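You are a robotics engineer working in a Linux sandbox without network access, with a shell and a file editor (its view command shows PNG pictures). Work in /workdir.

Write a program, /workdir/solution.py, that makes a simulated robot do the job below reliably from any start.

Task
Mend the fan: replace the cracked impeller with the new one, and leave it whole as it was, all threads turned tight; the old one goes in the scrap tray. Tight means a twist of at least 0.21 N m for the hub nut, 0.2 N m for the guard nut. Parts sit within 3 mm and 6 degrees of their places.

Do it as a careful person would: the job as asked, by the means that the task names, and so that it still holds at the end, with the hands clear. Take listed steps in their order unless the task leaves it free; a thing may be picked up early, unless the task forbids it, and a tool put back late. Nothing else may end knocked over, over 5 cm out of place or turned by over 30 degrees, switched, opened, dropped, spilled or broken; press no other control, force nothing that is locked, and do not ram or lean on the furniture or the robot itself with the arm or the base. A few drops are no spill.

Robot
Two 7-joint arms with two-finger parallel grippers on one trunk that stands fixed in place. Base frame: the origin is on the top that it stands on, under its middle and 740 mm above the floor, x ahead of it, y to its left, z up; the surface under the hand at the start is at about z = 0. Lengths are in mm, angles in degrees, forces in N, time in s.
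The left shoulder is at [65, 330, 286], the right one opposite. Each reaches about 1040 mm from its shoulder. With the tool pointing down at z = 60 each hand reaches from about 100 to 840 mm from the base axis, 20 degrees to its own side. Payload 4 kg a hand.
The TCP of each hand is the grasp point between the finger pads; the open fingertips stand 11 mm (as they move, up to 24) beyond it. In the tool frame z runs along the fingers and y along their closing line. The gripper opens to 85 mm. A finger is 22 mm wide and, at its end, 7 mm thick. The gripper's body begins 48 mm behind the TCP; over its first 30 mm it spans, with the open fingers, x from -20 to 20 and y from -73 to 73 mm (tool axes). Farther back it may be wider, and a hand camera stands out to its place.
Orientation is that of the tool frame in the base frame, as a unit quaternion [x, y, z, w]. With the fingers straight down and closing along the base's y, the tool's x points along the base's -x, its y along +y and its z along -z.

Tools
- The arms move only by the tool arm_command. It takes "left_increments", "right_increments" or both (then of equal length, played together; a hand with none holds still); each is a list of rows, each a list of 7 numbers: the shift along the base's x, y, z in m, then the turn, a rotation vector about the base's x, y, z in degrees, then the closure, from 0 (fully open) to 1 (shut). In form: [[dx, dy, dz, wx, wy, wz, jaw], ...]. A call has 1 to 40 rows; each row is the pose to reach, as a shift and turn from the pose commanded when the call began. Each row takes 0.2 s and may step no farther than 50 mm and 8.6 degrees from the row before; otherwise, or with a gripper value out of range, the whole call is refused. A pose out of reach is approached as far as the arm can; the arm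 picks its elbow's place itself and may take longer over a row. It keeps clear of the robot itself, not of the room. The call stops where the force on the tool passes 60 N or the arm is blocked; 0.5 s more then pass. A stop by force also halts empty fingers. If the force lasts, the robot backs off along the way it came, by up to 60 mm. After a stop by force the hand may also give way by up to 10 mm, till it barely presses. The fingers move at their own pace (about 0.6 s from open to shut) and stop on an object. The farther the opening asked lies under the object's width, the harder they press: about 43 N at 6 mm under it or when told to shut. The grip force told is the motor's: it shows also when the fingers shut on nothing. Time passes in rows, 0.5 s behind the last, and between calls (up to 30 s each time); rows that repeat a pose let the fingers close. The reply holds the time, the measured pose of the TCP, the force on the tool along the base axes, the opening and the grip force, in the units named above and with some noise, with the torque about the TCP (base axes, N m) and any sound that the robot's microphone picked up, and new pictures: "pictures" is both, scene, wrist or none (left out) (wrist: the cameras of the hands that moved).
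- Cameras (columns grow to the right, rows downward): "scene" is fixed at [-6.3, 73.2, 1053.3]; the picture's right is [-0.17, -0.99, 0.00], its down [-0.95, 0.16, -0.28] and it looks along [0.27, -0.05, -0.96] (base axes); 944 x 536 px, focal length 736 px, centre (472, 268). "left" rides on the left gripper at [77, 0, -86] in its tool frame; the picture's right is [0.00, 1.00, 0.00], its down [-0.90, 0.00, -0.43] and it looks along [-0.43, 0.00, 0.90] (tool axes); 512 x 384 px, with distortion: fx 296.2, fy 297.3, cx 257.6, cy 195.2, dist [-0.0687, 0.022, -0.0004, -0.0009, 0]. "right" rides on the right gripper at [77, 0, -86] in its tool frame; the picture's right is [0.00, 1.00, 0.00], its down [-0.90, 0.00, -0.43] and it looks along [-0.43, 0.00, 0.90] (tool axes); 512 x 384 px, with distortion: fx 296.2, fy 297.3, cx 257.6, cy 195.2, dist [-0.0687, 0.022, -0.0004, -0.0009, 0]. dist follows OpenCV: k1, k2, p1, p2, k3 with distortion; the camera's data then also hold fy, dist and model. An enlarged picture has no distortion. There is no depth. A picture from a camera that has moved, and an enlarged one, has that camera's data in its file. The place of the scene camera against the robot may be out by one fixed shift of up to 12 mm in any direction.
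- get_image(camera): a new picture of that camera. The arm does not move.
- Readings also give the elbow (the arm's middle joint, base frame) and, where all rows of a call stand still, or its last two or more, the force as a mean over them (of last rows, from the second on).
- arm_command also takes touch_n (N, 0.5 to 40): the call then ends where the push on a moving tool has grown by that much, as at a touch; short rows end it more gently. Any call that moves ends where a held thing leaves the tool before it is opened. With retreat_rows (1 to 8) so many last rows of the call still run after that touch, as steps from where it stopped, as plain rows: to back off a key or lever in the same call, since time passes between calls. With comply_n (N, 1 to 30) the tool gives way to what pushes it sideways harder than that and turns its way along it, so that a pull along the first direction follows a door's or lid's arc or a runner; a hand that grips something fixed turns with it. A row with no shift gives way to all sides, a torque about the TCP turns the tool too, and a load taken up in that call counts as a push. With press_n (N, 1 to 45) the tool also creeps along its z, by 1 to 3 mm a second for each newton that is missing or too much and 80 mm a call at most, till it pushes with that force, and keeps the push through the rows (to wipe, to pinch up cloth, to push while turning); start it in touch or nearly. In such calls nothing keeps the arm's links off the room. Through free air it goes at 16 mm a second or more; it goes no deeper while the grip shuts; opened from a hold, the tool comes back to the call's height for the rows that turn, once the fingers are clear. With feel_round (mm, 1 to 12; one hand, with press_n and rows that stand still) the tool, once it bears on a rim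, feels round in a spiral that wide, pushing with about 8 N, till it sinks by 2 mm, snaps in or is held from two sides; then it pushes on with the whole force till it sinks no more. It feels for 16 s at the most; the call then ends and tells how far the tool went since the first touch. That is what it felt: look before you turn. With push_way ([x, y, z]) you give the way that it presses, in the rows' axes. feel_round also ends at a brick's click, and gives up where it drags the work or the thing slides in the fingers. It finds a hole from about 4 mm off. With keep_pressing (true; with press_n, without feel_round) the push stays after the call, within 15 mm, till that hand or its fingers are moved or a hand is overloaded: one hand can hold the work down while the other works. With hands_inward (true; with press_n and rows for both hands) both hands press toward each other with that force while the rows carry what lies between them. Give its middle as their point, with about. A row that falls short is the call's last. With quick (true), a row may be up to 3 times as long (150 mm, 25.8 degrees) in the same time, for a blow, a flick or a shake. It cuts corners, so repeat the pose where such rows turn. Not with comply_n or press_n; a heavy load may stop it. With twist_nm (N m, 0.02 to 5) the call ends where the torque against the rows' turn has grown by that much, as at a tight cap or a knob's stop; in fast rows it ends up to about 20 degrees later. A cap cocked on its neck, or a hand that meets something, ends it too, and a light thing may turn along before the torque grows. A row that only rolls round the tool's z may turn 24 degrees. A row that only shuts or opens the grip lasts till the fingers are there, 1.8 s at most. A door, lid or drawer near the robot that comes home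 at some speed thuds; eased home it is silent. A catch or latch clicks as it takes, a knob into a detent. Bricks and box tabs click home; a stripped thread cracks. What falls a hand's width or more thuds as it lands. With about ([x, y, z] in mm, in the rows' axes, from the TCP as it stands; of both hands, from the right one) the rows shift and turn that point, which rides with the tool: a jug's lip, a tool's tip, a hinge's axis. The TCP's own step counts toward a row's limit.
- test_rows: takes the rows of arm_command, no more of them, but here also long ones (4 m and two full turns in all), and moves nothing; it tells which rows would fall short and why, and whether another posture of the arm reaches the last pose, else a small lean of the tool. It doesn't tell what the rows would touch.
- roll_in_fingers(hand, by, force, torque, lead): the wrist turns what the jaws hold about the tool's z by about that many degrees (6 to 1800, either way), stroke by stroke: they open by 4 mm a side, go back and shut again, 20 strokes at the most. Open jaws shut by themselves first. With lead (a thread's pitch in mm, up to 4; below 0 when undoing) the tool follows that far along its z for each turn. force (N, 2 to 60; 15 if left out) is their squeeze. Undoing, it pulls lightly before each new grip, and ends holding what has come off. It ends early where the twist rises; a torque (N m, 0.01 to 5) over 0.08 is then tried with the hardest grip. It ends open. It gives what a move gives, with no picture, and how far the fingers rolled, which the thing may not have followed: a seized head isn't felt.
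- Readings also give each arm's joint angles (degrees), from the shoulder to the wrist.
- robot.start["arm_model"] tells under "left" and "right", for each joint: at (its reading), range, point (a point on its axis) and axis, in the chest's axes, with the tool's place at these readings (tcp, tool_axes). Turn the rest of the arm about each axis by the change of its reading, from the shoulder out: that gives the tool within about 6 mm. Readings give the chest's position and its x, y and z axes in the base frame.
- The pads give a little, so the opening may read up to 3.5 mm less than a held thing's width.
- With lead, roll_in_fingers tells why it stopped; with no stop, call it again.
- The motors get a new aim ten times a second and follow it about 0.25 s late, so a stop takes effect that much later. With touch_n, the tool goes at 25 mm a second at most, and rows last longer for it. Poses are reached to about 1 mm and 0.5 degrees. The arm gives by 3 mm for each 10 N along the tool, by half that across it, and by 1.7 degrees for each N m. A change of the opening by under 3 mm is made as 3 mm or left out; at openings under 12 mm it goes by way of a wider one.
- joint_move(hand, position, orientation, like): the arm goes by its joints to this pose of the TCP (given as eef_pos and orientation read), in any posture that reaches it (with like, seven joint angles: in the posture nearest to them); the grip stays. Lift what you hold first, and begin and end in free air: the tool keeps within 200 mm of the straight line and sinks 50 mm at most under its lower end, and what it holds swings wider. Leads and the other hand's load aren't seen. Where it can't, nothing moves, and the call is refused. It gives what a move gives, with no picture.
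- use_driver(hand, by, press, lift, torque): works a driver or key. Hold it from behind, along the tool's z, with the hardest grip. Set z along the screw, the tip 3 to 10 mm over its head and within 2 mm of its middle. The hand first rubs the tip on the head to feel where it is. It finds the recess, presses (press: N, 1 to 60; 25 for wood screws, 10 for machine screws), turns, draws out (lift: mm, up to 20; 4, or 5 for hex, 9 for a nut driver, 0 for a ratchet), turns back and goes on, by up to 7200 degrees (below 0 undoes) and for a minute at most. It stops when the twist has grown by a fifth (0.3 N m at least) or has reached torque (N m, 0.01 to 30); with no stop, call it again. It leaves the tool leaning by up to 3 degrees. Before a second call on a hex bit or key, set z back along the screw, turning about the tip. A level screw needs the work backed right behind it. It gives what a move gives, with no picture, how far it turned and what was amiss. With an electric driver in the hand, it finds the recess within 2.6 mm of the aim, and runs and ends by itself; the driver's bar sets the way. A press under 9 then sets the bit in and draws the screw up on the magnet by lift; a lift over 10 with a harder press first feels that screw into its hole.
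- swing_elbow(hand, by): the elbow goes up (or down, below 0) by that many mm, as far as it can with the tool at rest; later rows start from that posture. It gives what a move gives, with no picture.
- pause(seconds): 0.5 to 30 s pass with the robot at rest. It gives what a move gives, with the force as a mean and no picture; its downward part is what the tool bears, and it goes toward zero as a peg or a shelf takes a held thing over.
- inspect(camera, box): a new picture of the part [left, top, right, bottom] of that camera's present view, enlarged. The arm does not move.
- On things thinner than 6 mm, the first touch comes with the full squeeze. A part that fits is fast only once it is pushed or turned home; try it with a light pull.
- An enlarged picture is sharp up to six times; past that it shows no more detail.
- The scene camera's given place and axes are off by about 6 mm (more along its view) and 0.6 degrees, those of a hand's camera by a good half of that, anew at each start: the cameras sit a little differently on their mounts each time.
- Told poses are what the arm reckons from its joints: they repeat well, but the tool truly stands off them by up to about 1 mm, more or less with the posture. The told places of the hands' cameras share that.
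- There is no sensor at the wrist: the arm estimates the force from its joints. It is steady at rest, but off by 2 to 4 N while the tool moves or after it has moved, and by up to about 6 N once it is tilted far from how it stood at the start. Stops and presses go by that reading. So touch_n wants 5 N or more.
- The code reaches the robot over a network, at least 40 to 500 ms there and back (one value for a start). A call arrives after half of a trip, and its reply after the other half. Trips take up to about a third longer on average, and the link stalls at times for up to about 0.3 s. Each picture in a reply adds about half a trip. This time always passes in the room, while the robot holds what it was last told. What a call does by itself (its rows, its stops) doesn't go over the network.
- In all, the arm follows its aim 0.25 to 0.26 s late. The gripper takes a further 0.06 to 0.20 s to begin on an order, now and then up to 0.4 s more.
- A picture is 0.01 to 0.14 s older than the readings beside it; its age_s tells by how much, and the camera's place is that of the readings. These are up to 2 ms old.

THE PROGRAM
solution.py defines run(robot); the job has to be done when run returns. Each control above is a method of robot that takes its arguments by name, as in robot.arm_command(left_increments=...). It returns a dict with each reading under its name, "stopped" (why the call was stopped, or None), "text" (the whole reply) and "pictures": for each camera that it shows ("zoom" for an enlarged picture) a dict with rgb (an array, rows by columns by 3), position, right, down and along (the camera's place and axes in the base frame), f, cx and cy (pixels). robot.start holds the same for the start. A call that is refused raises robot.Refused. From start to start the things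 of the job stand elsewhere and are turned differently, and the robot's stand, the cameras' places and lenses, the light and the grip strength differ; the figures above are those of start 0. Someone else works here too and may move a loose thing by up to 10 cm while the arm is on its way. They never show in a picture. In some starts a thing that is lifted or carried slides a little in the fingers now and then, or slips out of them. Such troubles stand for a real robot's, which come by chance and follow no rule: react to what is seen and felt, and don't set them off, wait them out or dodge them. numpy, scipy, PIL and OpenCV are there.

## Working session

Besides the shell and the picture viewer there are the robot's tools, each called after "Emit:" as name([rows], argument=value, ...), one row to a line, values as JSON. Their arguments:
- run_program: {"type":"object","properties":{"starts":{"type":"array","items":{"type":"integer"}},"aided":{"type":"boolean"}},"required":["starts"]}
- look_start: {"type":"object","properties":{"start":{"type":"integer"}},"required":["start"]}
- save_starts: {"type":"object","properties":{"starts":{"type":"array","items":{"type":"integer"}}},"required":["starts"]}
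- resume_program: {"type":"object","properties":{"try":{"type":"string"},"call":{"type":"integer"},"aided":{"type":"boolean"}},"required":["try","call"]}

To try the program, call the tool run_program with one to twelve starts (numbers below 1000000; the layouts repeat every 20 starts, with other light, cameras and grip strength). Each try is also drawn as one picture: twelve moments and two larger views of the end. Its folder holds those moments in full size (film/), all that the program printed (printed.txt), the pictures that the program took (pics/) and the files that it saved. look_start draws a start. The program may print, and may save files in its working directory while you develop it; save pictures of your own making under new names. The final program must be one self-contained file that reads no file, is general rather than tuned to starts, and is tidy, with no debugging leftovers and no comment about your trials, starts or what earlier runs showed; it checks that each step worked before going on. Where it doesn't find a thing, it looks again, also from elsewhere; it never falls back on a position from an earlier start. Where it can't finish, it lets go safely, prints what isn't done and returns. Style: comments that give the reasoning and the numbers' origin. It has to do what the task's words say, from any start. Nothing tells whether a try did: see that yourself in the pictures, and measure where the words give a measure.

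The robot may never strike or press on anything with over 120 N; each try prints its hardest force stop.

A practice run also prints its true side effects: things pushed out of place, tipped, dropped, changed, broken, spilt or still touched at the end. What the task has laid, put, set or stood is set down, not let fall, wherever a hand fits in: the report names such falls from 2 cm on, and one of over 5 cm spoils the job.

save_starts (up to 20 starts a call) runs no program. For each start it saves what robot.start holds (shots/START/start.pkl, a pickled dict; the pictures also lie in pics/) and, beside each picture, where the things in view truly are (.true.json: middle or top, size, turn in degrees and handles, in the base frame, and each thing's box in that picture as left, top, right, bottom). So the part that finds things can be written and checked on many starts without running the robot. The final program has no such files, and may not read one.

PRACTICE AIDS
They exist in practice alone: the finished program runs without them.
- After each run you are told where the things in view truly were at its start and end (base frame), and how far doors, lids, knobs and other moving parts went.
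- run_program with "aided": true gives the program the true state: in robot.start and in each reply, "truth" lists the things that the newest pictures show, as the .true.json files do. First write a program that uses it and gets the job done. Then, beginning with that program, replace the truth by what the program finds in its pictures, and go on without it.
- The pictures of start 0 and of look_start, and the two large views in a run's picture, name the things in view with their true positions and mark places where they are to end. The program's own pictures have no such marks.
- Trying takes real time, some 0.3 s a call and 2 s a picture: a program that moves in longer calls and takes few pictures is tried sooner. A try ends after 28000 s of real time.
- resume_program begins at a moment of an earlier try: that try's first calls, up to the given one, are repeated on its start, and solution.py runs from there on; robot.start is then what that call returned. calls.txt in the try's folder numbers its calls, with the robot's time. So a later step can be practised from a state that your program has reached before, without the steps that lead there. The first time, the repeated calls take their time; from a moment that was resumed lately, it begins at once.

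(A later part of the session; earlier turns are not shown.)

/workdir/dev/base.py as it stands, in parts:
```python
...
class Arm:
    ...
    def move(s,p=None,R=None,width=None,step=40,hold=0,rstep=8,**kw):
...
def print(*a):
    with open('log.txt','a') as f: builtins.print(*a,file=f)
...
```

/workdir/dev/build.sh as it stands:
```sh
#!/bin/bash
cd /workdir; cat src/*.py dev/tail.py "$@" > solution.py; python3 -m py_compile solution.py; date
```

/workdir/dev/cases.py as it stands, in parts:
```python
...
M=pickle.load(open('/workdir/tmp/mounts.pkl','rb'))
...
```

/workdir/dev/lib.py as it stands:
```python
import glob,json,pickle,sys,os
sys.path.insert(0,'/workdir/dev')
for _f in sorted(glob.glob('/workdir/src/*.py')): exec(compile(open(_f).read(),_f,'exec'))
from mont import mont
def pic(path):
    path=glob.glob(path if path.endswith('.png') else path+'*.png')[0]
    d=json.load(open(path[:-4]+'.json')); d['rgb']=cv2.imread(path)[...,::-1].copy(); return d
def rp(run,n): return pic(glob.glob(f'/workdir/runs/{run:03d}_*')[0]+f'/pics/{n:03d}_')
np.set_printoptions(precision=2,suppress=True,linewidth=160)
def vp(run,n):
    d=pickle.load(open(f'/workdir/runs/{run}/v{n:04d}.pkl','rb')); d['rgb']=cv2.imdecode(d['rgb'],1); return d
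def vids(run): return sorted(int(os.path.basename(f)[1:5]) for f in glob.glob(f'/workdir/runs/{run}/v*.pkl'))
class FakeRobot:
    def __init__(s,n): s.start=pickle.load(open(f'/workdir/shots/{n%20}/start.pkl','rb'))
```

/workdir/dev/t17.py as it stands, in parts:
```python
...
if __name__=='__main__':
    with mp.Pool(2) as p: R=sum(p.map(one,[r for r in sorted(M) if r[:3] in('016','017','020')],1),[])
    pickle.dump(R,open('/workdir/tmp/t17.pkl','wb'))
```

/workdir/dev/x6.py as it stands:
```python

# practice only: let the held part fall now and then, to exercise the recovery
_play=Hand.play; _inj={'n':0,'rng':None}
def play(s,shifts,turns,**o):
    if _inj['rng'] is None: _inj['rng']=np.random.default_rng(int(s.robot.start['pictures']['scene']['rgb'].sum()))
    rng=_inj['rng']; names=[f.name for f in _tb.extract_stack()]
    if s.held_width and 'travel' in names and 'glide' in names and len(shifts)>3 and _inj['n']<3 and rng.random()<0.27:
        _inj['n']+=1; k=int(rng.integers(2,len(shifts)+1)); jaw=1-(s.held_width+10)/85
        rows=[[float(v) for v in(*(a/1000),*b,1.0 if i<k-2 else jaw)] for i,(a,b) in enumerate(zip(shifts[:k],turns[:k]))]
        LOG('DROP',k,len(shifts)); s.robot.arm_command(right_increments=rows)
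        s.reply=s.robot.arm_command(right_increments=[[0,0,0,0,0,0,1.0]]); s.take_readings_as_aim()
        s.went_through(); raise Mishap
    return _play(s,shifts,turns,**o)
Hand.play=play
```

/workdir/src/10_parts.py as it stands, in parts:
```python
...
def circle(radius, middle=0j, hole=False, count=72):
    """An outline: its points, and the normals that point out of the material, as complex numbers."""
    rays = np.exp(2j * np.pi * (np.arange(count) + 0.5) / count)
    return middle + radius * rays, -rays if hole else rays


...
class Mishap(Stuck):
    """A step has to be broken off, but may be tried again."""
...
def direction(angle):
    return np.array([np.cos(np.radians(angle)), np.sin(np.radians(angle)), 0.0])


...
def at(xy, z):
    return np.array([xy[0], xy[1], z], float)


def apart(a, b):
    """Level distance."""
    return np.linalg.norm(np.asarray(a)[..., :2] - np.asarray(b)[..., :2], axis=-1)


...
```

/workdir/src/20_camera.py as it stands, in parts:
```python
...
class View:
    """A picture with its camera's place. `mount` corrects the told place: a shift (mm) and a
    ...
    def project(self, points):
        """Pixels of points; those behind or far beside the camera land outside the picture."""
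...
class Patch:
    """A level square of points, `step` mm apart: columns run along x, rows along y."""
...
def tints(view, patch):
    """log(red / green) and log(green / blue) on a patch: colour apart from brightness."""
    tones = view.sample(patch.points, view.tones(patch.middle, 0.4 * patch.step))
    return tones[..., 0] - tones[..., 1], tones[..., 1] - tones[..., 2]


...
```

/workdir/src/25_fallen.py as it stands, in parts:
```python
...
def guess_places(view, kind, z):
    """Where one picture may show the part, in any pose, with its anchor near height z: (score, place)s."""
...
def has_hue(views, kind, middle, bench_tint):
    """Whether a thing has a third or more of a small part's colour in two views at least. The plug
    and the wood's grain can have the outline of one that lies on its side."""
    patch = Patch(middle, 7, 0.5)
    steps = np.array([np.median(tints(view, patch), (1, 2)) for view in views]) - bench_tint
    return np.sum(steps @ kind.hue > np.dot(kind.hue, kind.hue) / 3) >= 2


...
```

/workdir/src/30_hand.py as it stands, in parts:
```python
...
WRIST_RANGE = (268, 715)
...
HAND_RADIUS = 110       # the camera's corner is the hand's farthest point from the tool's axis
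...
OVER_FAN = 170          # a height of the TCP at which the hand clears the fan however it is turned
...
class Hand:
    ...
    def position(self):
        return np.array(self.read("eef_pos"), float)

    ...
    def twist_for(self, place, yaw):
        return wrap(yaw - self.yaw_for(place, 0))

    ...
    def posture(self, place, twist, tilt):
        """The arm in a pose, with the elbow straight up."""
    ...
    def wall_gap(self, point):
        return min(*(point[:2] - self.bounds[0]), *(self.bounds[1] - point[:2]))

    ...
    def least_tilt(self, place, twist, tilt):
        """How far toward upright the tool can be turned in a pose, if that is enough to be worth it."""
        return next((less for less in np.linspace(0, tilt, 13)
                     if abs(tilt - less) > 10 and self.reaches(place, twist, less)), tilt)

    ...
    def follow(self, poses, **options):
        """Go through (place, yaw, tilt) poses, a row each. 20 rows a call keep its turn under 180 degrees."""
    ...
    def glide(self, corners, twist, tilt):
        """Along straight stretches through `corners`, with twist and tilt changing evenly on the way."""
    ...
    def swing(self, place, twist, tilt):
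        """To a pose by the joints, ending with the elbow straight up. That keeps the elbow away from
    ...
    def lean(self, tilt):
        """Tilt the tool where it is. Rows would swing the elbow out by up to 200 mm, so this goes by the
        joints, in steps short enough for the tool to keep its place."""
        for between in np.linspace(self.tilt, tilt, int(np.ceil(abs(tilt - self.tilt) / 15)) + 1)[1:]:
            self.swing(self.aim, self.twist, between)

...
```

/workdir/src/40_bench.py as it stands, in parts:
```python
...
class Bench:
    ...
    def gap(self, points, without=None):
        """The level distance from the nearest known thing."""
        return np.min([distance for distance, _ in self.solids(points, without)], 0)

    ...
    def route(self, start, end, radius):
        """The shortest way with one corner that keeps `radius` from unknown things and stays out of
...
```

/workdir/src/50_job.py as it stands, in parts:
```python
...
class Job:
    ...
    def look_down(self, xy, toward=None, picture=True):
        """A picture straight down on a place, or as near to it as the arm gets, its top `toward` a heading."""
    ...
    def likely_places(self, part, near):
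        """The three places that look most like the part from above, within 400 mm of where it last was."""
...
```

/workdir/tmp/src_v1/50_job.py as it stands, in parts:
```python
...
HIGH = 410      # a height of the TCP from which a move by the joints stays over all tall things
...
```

```bash
cd /workdir; cat > /tmp/e4.py <<'EOF'
import sys; sys.path.insert(0,'/workdir/dev'); from sub import sub
sub('30','''    def wall_gap(self, point):
        return min(*(point[:2] - self.bounds[0]), *(self.bounds[1] - point[:2]))
''','''    def wall_gap(self, points):
        return np.minimum(points[..., :2] - self.bounds[0], self.bounds[1] - points[..., :2]).min(-1)

    def off_walls(self, place):
        """The nearest place at which the hand can turn without touching a wall."""
        return at(np.clip(place[:2], self.bounds[0] + HAND_RADIUS + 15, self.bounds[1] - HAND_RADIUS - 15), place[2])
''')
sub('30','''    def glide(self, corners, twist, tilt):''','''    def glide(self, corners, twist, tilt, **options):''')
sub('30','''return self.follow(list(zip(places, yaws, tilts))[1:])''','''return self.follow(list(zip(places, yaws, tilts))[1:], **options)''')
sub('30','''    def rise(self):
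        """Straight up, setting the tool upright on the way so that the wrist stays in its range."""
        if self.aim[2] < HIGH - 10:
            if abs(self.tilt) > 10:
                self.move(at(self.aim, max(self.aim[2], OVER_FAN)))
                self.lean(self.least_tilt(self.aim, self.twist, self.tilt))
            self.move(at(self.aim, HIGH))
''','''    def lift(self, z):
        """Straight up to z, unless the hand is higher, and then away from the walls."""
        if self.aim[2] < z - 1:
            self.move(at(self.aim, z))
            if self.position[2] < z - 15:
                raise Mishap("the hand doesn't rise")
        if apart(self.off_walls(self.aim), self.aim) > 1:
            self.glide([self.off_walls(self.aim)], self.twist, self.tilt)

    def rise(self):
        """Up over all things, setting the tool upright on the way so that the wrist stays in its range."""
        if self.aim[2] < HIGH - 10:
            self.lift(OVER_FAN)
            self.lean(self.least_tilt(self.aim, self.twist, self.tilt))
            self.move(at(self.aim, HIGH))
''')
sub('40','''                  # The map overstates''','''                  (self.hand.wall_gap(points), np.inf),
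                  # The map overstates''')
sub('40','''        free = np.minimum(room, self.gap(points, part))
''','''        # Someone may push the part by 100 mm, and the hand should get at it then too.
        cost += 2 * np.maximum(100 + HAND_RADIUS - room, 0)
        free = np.minimum(room, self.gap(points, part))
''')
sub('50','''        twist = hand.twist_for(place, yaw)
        leaving, arriving = hand.least_tilt(hand.aim, hand.twist, hand.tilt), hand.least_tilt(place, twist, tilt)
''','''        start, end, twist = hand.off_walls(hand.aim), hand.off_walls(place), hand.twist_for(place, yaw)
        leaving, arriving = hand.least_tilt(start, hand.twist, hand.tilt), hand.least_tilt(end, twist, tilt)
''')
sub('50','''            if hand.posture(at(place, HIGH), twist, arriving).length < WRIST_RANGE[1]:
                hand.swing(at(place, HIGH), twist, arriving)
            leaving = hand.tilt
''','''            if hand.posture(at(end, HIGH), twist, arriving).length < WRIST_RANGE[1]:
                hand.swing(at(end, HIGH), twist, arriving)
            start, leaving = hand.aim, hand.tilt
''')
sub('50','bench.route(hand.aim, place, radius','bench.route(start, end, radius')
sub('50','''        if hand.aim[2] < level - 1:
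            hand.move(at(hand.aim, level))
            if hand.position[2] < level - 15:
                raise Mishap("the hand doesn't rise")
        hand.lean(leaving)
        over = at(place, level)
''','''        hand.lift(level)
        hand.lean(leaving)
        over = at(end, level)
''')
sub('50','''        hand.lean(tilt)
        if not hand.is_at''','''        hand.lean(tilt)
        if apart(over, place) > 1:
            over = at(place, over[2])
            hand.glide([over], twist, tilt, touch_n=15)
        if not hand.is_at''')
EOF
python3 /tmp/e4.py; sed -n '/def travel/,/def grip/p' src/50_job.py
```

```text
    def travel(self, place, yaw, tilt):
        """Up, across and down to a pose, 20 mm over all that is known and round all that isn't.
        On the way across, the tool is as upright as the reach allows, so that the wrist doesn't sweep wide."""
        hand, bench, hold = self.hand, self.bench, self.hold
        start, end, twist = hand.off_walls(hand.aim), hand.off_walls(place), hand.twist_for(place, yaw)
        leaving, arriving = hand.least_tilt(start, hand.twist, hand.tilt), hand.least_tilt(end, twist, tilt)
        part, span, hang = None, 0, tip_reach(0) + 4
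        if hold:
            part, span = hold.part, hold.part.kind.span
            lean = min(np.abs(np.array([hand.tilt, leaving, arriving]) - hold.grip.end_tilt).max(), 90)
            hang = max(hang, np.linalg.norm(hold.foot) + span * np.sin(np.radians(lean)))
        elif hand.aim[2] > HIGH - 10:
            # Up there the upper arm stands nearly upright, and rows would leave the elbow behind.
            if hand.posture(at(end, HIGH), twist, arriving).length < WRIST_RANGE[1]:
                hand.swing(at(end, HIGH), twist, arriving)
            start, leaving = hand.aim, hand.tilt
        radius = max(span + 10, HAND_RADIUS)
        way = bench.route(start, end, radius + 10 + 1.5 * max(abs(leaving), abs(arriving)))
        level = max(max(bench.highest_along(way, radius, part), TRAY_RIM) + 20 + hang, place[2])
        nearest = apart(way, hand.shoulder).min()
        if nearest < WRIST_RANGE[0]:        # close to its base the arm has room to fold only higher up
            level = max(level, hand.shoulder[2] - HAND_LENGTH + np.sqrt(WRIST_RANGE[0] ** 2 - nearest ** 2))

        hand.lift(level)
        hand.lean(leaving)
        over = at(end, level)
        hand.glide([at(way[len(way) // 2], (hand.aim[2] + level) / 2), over], twist, arriving)
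        # Rows let the elbow drift sideways, and may run the wrist into the end of a joint.
        drifted = abs(hand.read("joint angles")[2]) > 20 + abs(twist) / 4
        if not hand.is_at(over, twist, arriving) or (drifted and not hold) or abs(tilt) > 10:
            over = over + 30 * UP
            hand.move(hand.aim + 30 * UP)
            hand.swing(over, twist, arriving)
        hand.lean(tilt)
        if apart(over, place) > 1:
            over = at(place, over[2])
            hand.glide([over], twist, tilt, touch_n=15)
        if not hand.is_at(over, twist, tilt) or (over[2] > place[2] and not hand.move(place)):
            raise Mishap("the hand doesn't get there")

    # ---- gripping and setting down

    def grip(self, part, goal=None):
```

```bash
cd /workdir/dev; sed -i "s/in('016','017','020')/in('017','020')/" t17.py; (time OMP_NUM_THREADS=1 python3 t17.py) 2>&1 | tail -5; python3 t18.py
```

```text
Still running in the background as job /tmp/bash_jobs.1000/18fd4694bbdd (pid 2770).
```

```bash
cat /tmp/bash_jobs.1000/18fd4694bbdd/stdout | cut -c1-140
```

```text
real	19m54.268s
user	36m25.724s
sys	0m2.322s
017_start21 guard nut 94 [ 355. -381.    6.] not guessed
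017_start21 guard nut 305 [ 344. -317.   13.] s0.93 d62 hue0.85 [1, 1]
...017_start26 guard nut 219 [ 472. -145.    5.] s0.96 d140 hue0.84 [1, 1]
...........017_start28 hub nut 498 [255. -44.   8.] s0.63 d135 hue0.66 [4, 1]
..017_start28 collar 687 [ 365. -606.   14.] not guessed
..............017_start40 hub nut 290 [259.  62.  14.] not guessed
..020_start24 guard nut 742 [ 451. -137.   19.] s0.84 d170 hue0.99 [2, 2]
020_start31 hub nut 508 [ 354. -213.    6.] s0.83 d37 hue0.38 [0, 0]
.020_start42 guard nut 158 [ 413. -261.   22.] s0.91 d17 hue0.95 [1, 1]
020_start43 guard nut 168 [  87. -635.   13.] not guessed
...020_start45 hub nut 407 [ 732. -366.   14.] s0.69 d289 hue1.42 [5, 1]
....020_start54 guard nut 162 [338. 159.  21.] s0.90 d8 hue0.94 [1, 1]
.........020_start58 guard nut 171 [ 367. -157.   14.] s0.87 d141 hue0.85 [1, 1]
020_start58 guard nut 222 [ 382. -347.   21.] s0.90 d137 hue0.80 [1, 1]
....
```

```bash
cd /workdir/dev; cat > t19.py <<'EOF'
from cases import *
ims=[]
for run,n,p in [('020_start43',168,(87,-635,13)),('020_start43',250,(87,-635,13)),('020_start43',291,(87,-635,13)),('017_start28',687,(365,-606,14)),('017_start21',94,(355,-381,6)),('017_start40',290,(259,62,14))]:
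    v=View(vp(run,n),M[run]); im=v.rgb[...,::-1].copy(); px=v.project(np.array(p,float)); print(px); cv2.circle(im,tuple(int(x) for x in px),16,(0,255,0),1); ims.append(im)
cv2.imwrite('/workdir/tmp/m.jpg',np.vstack([np.hstack(ims[:3]),np.hstack(ims[3:])]))
EOF
python3 t19.py
```

```text
[425.92 380.09]
[431.29 335.81]
[430.04 295.9 ]
[293.95 190.15]
[371.7  300.33]
[197.32 196.7 ]
```

View /workdir/tmp/m.jpg

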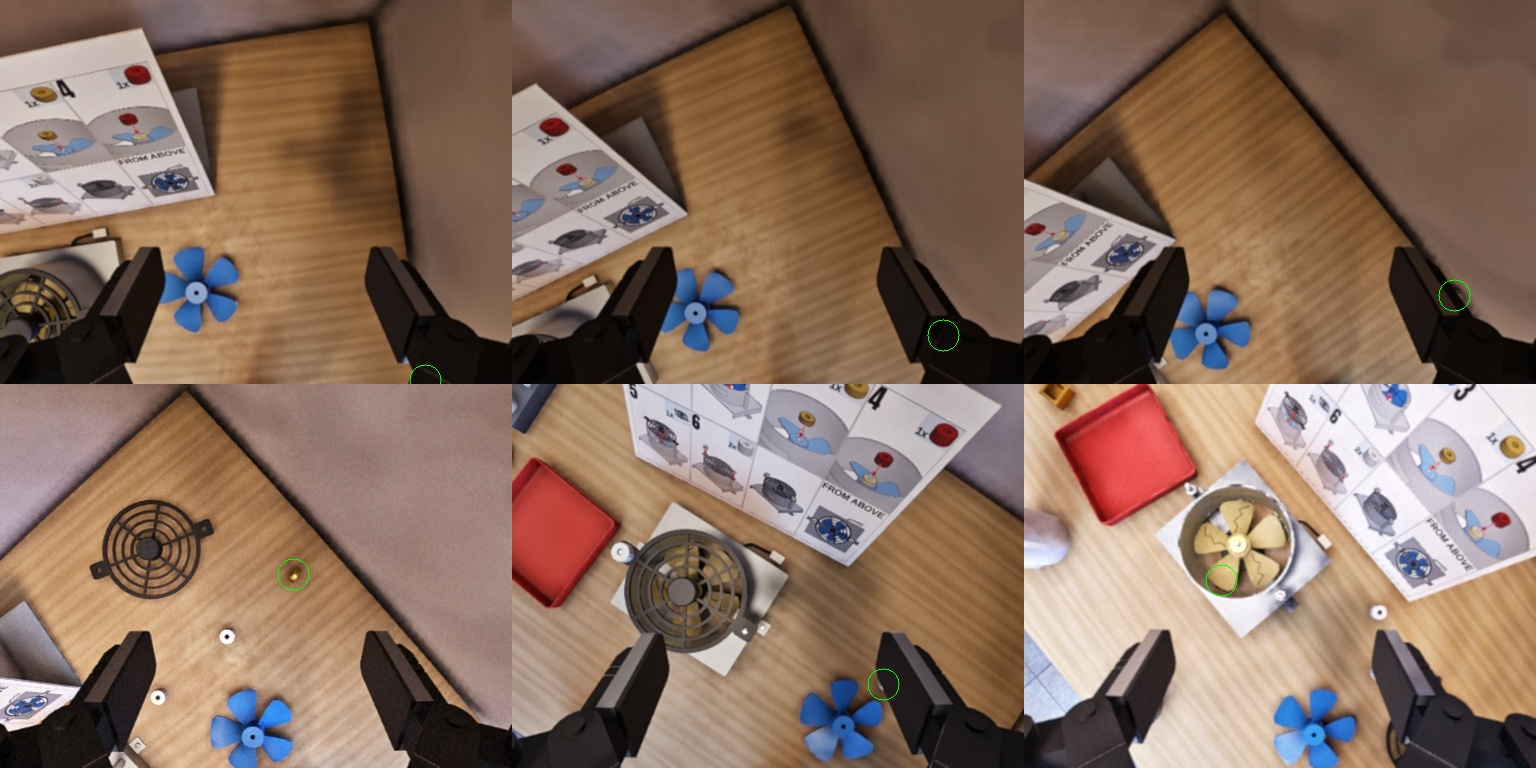

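```bash
cd /workdir; cat > /tmp/e5.py <<'EOF'
import sys; sys.path.insert(0,'/workdir/dev'); from sub import sub
sub('25','''def has_hue(views, kind, middle, bench_tint):
    """Whether a thing has a third or more of a small part's colour in two views at least. The plug
    and the wood's grain can have the outline of one that lies on its side."""
    patch = Patch(middle, 7, 0.5)
    steps = np.array([np.median(tints(view, patch), (1, 2)) for view in views]) - bench_tint
    return np.sum(steps @ kind.hue > np.dot(kind.hue, kind.hue) / 3) >= 2
''','''def lacks_hue(view, kind, middle, bench_tint):
    """Whether a thing has under a third of a small part's colour. The plug and the wood's grain can
    have the outline of one that lies on its side."""
    if not kind.small:
        return False
    step = np.median(tints(view, Patch(middle, 7, 0.5)), (1, 2)) - bench_tint
    return step @ kind.hue < np.dot(kind.hue, kind.hue) / 3
''')
sub('50','''    def likely_places(self, part, near):
        """The three places that look most like the part from above, within 400 mm of where it last was."""
        hand, kind = self.hand, part.kind
        top = self.look_down(near)
''','''    def likely_places(self, part, near, toward):
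        """The three places that look most like the part from above, within 450 mm of where it last was."""
        hand, kind = self.hand, part.kind
        top = self.look_down(near, toward)
''')
sub('50','''        guesses = [(score - apart(place, part.foot) / 2500, place) for view, z in product(views, (12, 62, 108))
                   for score, place in guess_places(view, kind, z)
                   if score > 0.5 and apart(place, part.foot) < 400 and hand.wall_gap(place) > 0]
''','''        guesses = [(score - apart(place, part.foot) / 2500 - lacks_hue(view, kind, place, self.bench.tint) / 4, place)
                   for view, z in product(views, (12, 62, 108)) for score, place in guess_places(view, kind, z)
                   if score > 0.5 and apart(place, part.foot) < 450 and hand.wall_gap(place) > 0]
''')
sub('50','''        if kind.small and not has_hue(views, kind, foot + kind.height / 2 * axis, self.bench.tint):
            score = 0
''','''        # Shade or something in the way may hide its colour, but not in four views of the five.
        if sum(lacks_hue(view, kind, foot + kind.height / 2 * axis, self.bench.tint) for view in views) >= 4:
            score = 0
''')
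sub('50','''        shifts = [(0, 0), bench.fan[:2] - part.foot[:2]]
        if not covered or apart(part.foot, bench.fan) > 150:
            shifts += [(-200, 0), (0, -200), (200, 0), (0, 200)]
        best = (0, None, None)
        for shift in shifts:
            top, places = self.likely_places(part, at(part.foot[:2] + shift, 0))
''','''        looks = [(part.foot, None), (bench.fan, None)]
        if not covered or apart(part.foot, bench.fan) > 150:
            # Each faces another way, so that the fingers hide something else.
            looks += [(part.foot + 180 * direction(toward), toward) for toward in (-135, 135, -45, 45)]
        best = (0, None, None)
        for near, toward in looks:
            top, places = self.likely_places(part, near, toward)
''')
EOF
python3 /tmp/e5.py; dev/build.sh dev/x6.py; cd dev; sed -i 's/^        if r>=.013.: seen/        if r[:3] in ("019","020"): seen/' t14.py; OMP_NUM_THREADS=1 timeout 550 python3 t14.py 2>&1 | tail -22
```

```text
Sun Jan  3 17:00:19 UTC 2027
9_start100 [-655.  425.  530.] 0 0 0 0 0 5 -20 | s1 u2 s1 u2 s2 u2 tmax 2
9_start101 [-645.  420.  525.] 0 0 0 0 0 0 -12 | s1 u2 s1 u2 s2 u2 tmax 2
0_start42 [-640.  420.  525.] 0 0 0 0 0 0 -5 | s1 u2 s1 u2 s2 u2 tmax 2
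0_start43 [-645.  430.  520.] 0 0 0 0 0 0 0 | s1 u2 s1 u2 s2 u3 tmax 3
0_start24 [-635.  425.  520.] 0 0 0 0 0 8 -15 | s1 u2 s1 u2 s2 u2 tmax 0
0_start45 [-645.  425.  525.] 0 0 0 0 0 0 0 | s1 u2 s1 u2 s2 u2 tmax 2
9_start106 [-655.  435.  530.] 0 0 0 0 0 0 -20 | s1 u2 s2 u2 s2 u2 tmax 1
9_start107 [-640.  425.  520.] 0 0 0 0 0 0 -10 | s1 u2 s2 u3 s2 u3 tmax 1
9_start108 [-645.  425.  525.] 0 0 0 0 0 0 -20 | s2 u2 s1 u2 s2 u2 tmax 1
9_start109 [-645.  450.  520.] 0 0 0 0 0 0 0 | s1 u2 s1 u2 s1 u2 tmax 0
9_start110 [-640.  420.  520.] 0 0 0 0 0 0 -5 | s1 u2 s1 u2 s2 u2 tmax 2
0_start31 [-650.  430.  525.] 0 0 0 0 0 0 -8 | s1 u2 s1 u2 s1 u3 tmax 1
0_start39 [-625.  415.  520.] 0 0 0 0 0 0 0 | s2 u2 s1 u2 s2 u2 tmax 2
0_start52 [-645.  435.  520.] 0 0 0 0 0 0 -8 | s2 u2 s1 u2 s2 u2 tmax 1
0_start54 [-640.  425.  430.] 0 0 0 0 0 0 0 | s1 u2 s1 u2 s2 u2 tmax 1
0_start55 [-625.  415.  525.] 0 0 0 0 0 0 -2 | s1 u2 s1 u2 s2 u2 tmax 2
0_start56 [-625.  415.  430.] 0 0 0 0 0 0 -2 | s1 u2 s1 u2 s2 u2 tmax 1
0_start57 [-645.  420.  525.] 0 0 0 0 0 0 -15 | s1 u2 s1 u2 s2 u2 tmax 1
0_start58 [-650.  420.  530.] 0 0 0 0 0 0 0 | s1 u2 s2 u2 s2 u3 tmax 1
```

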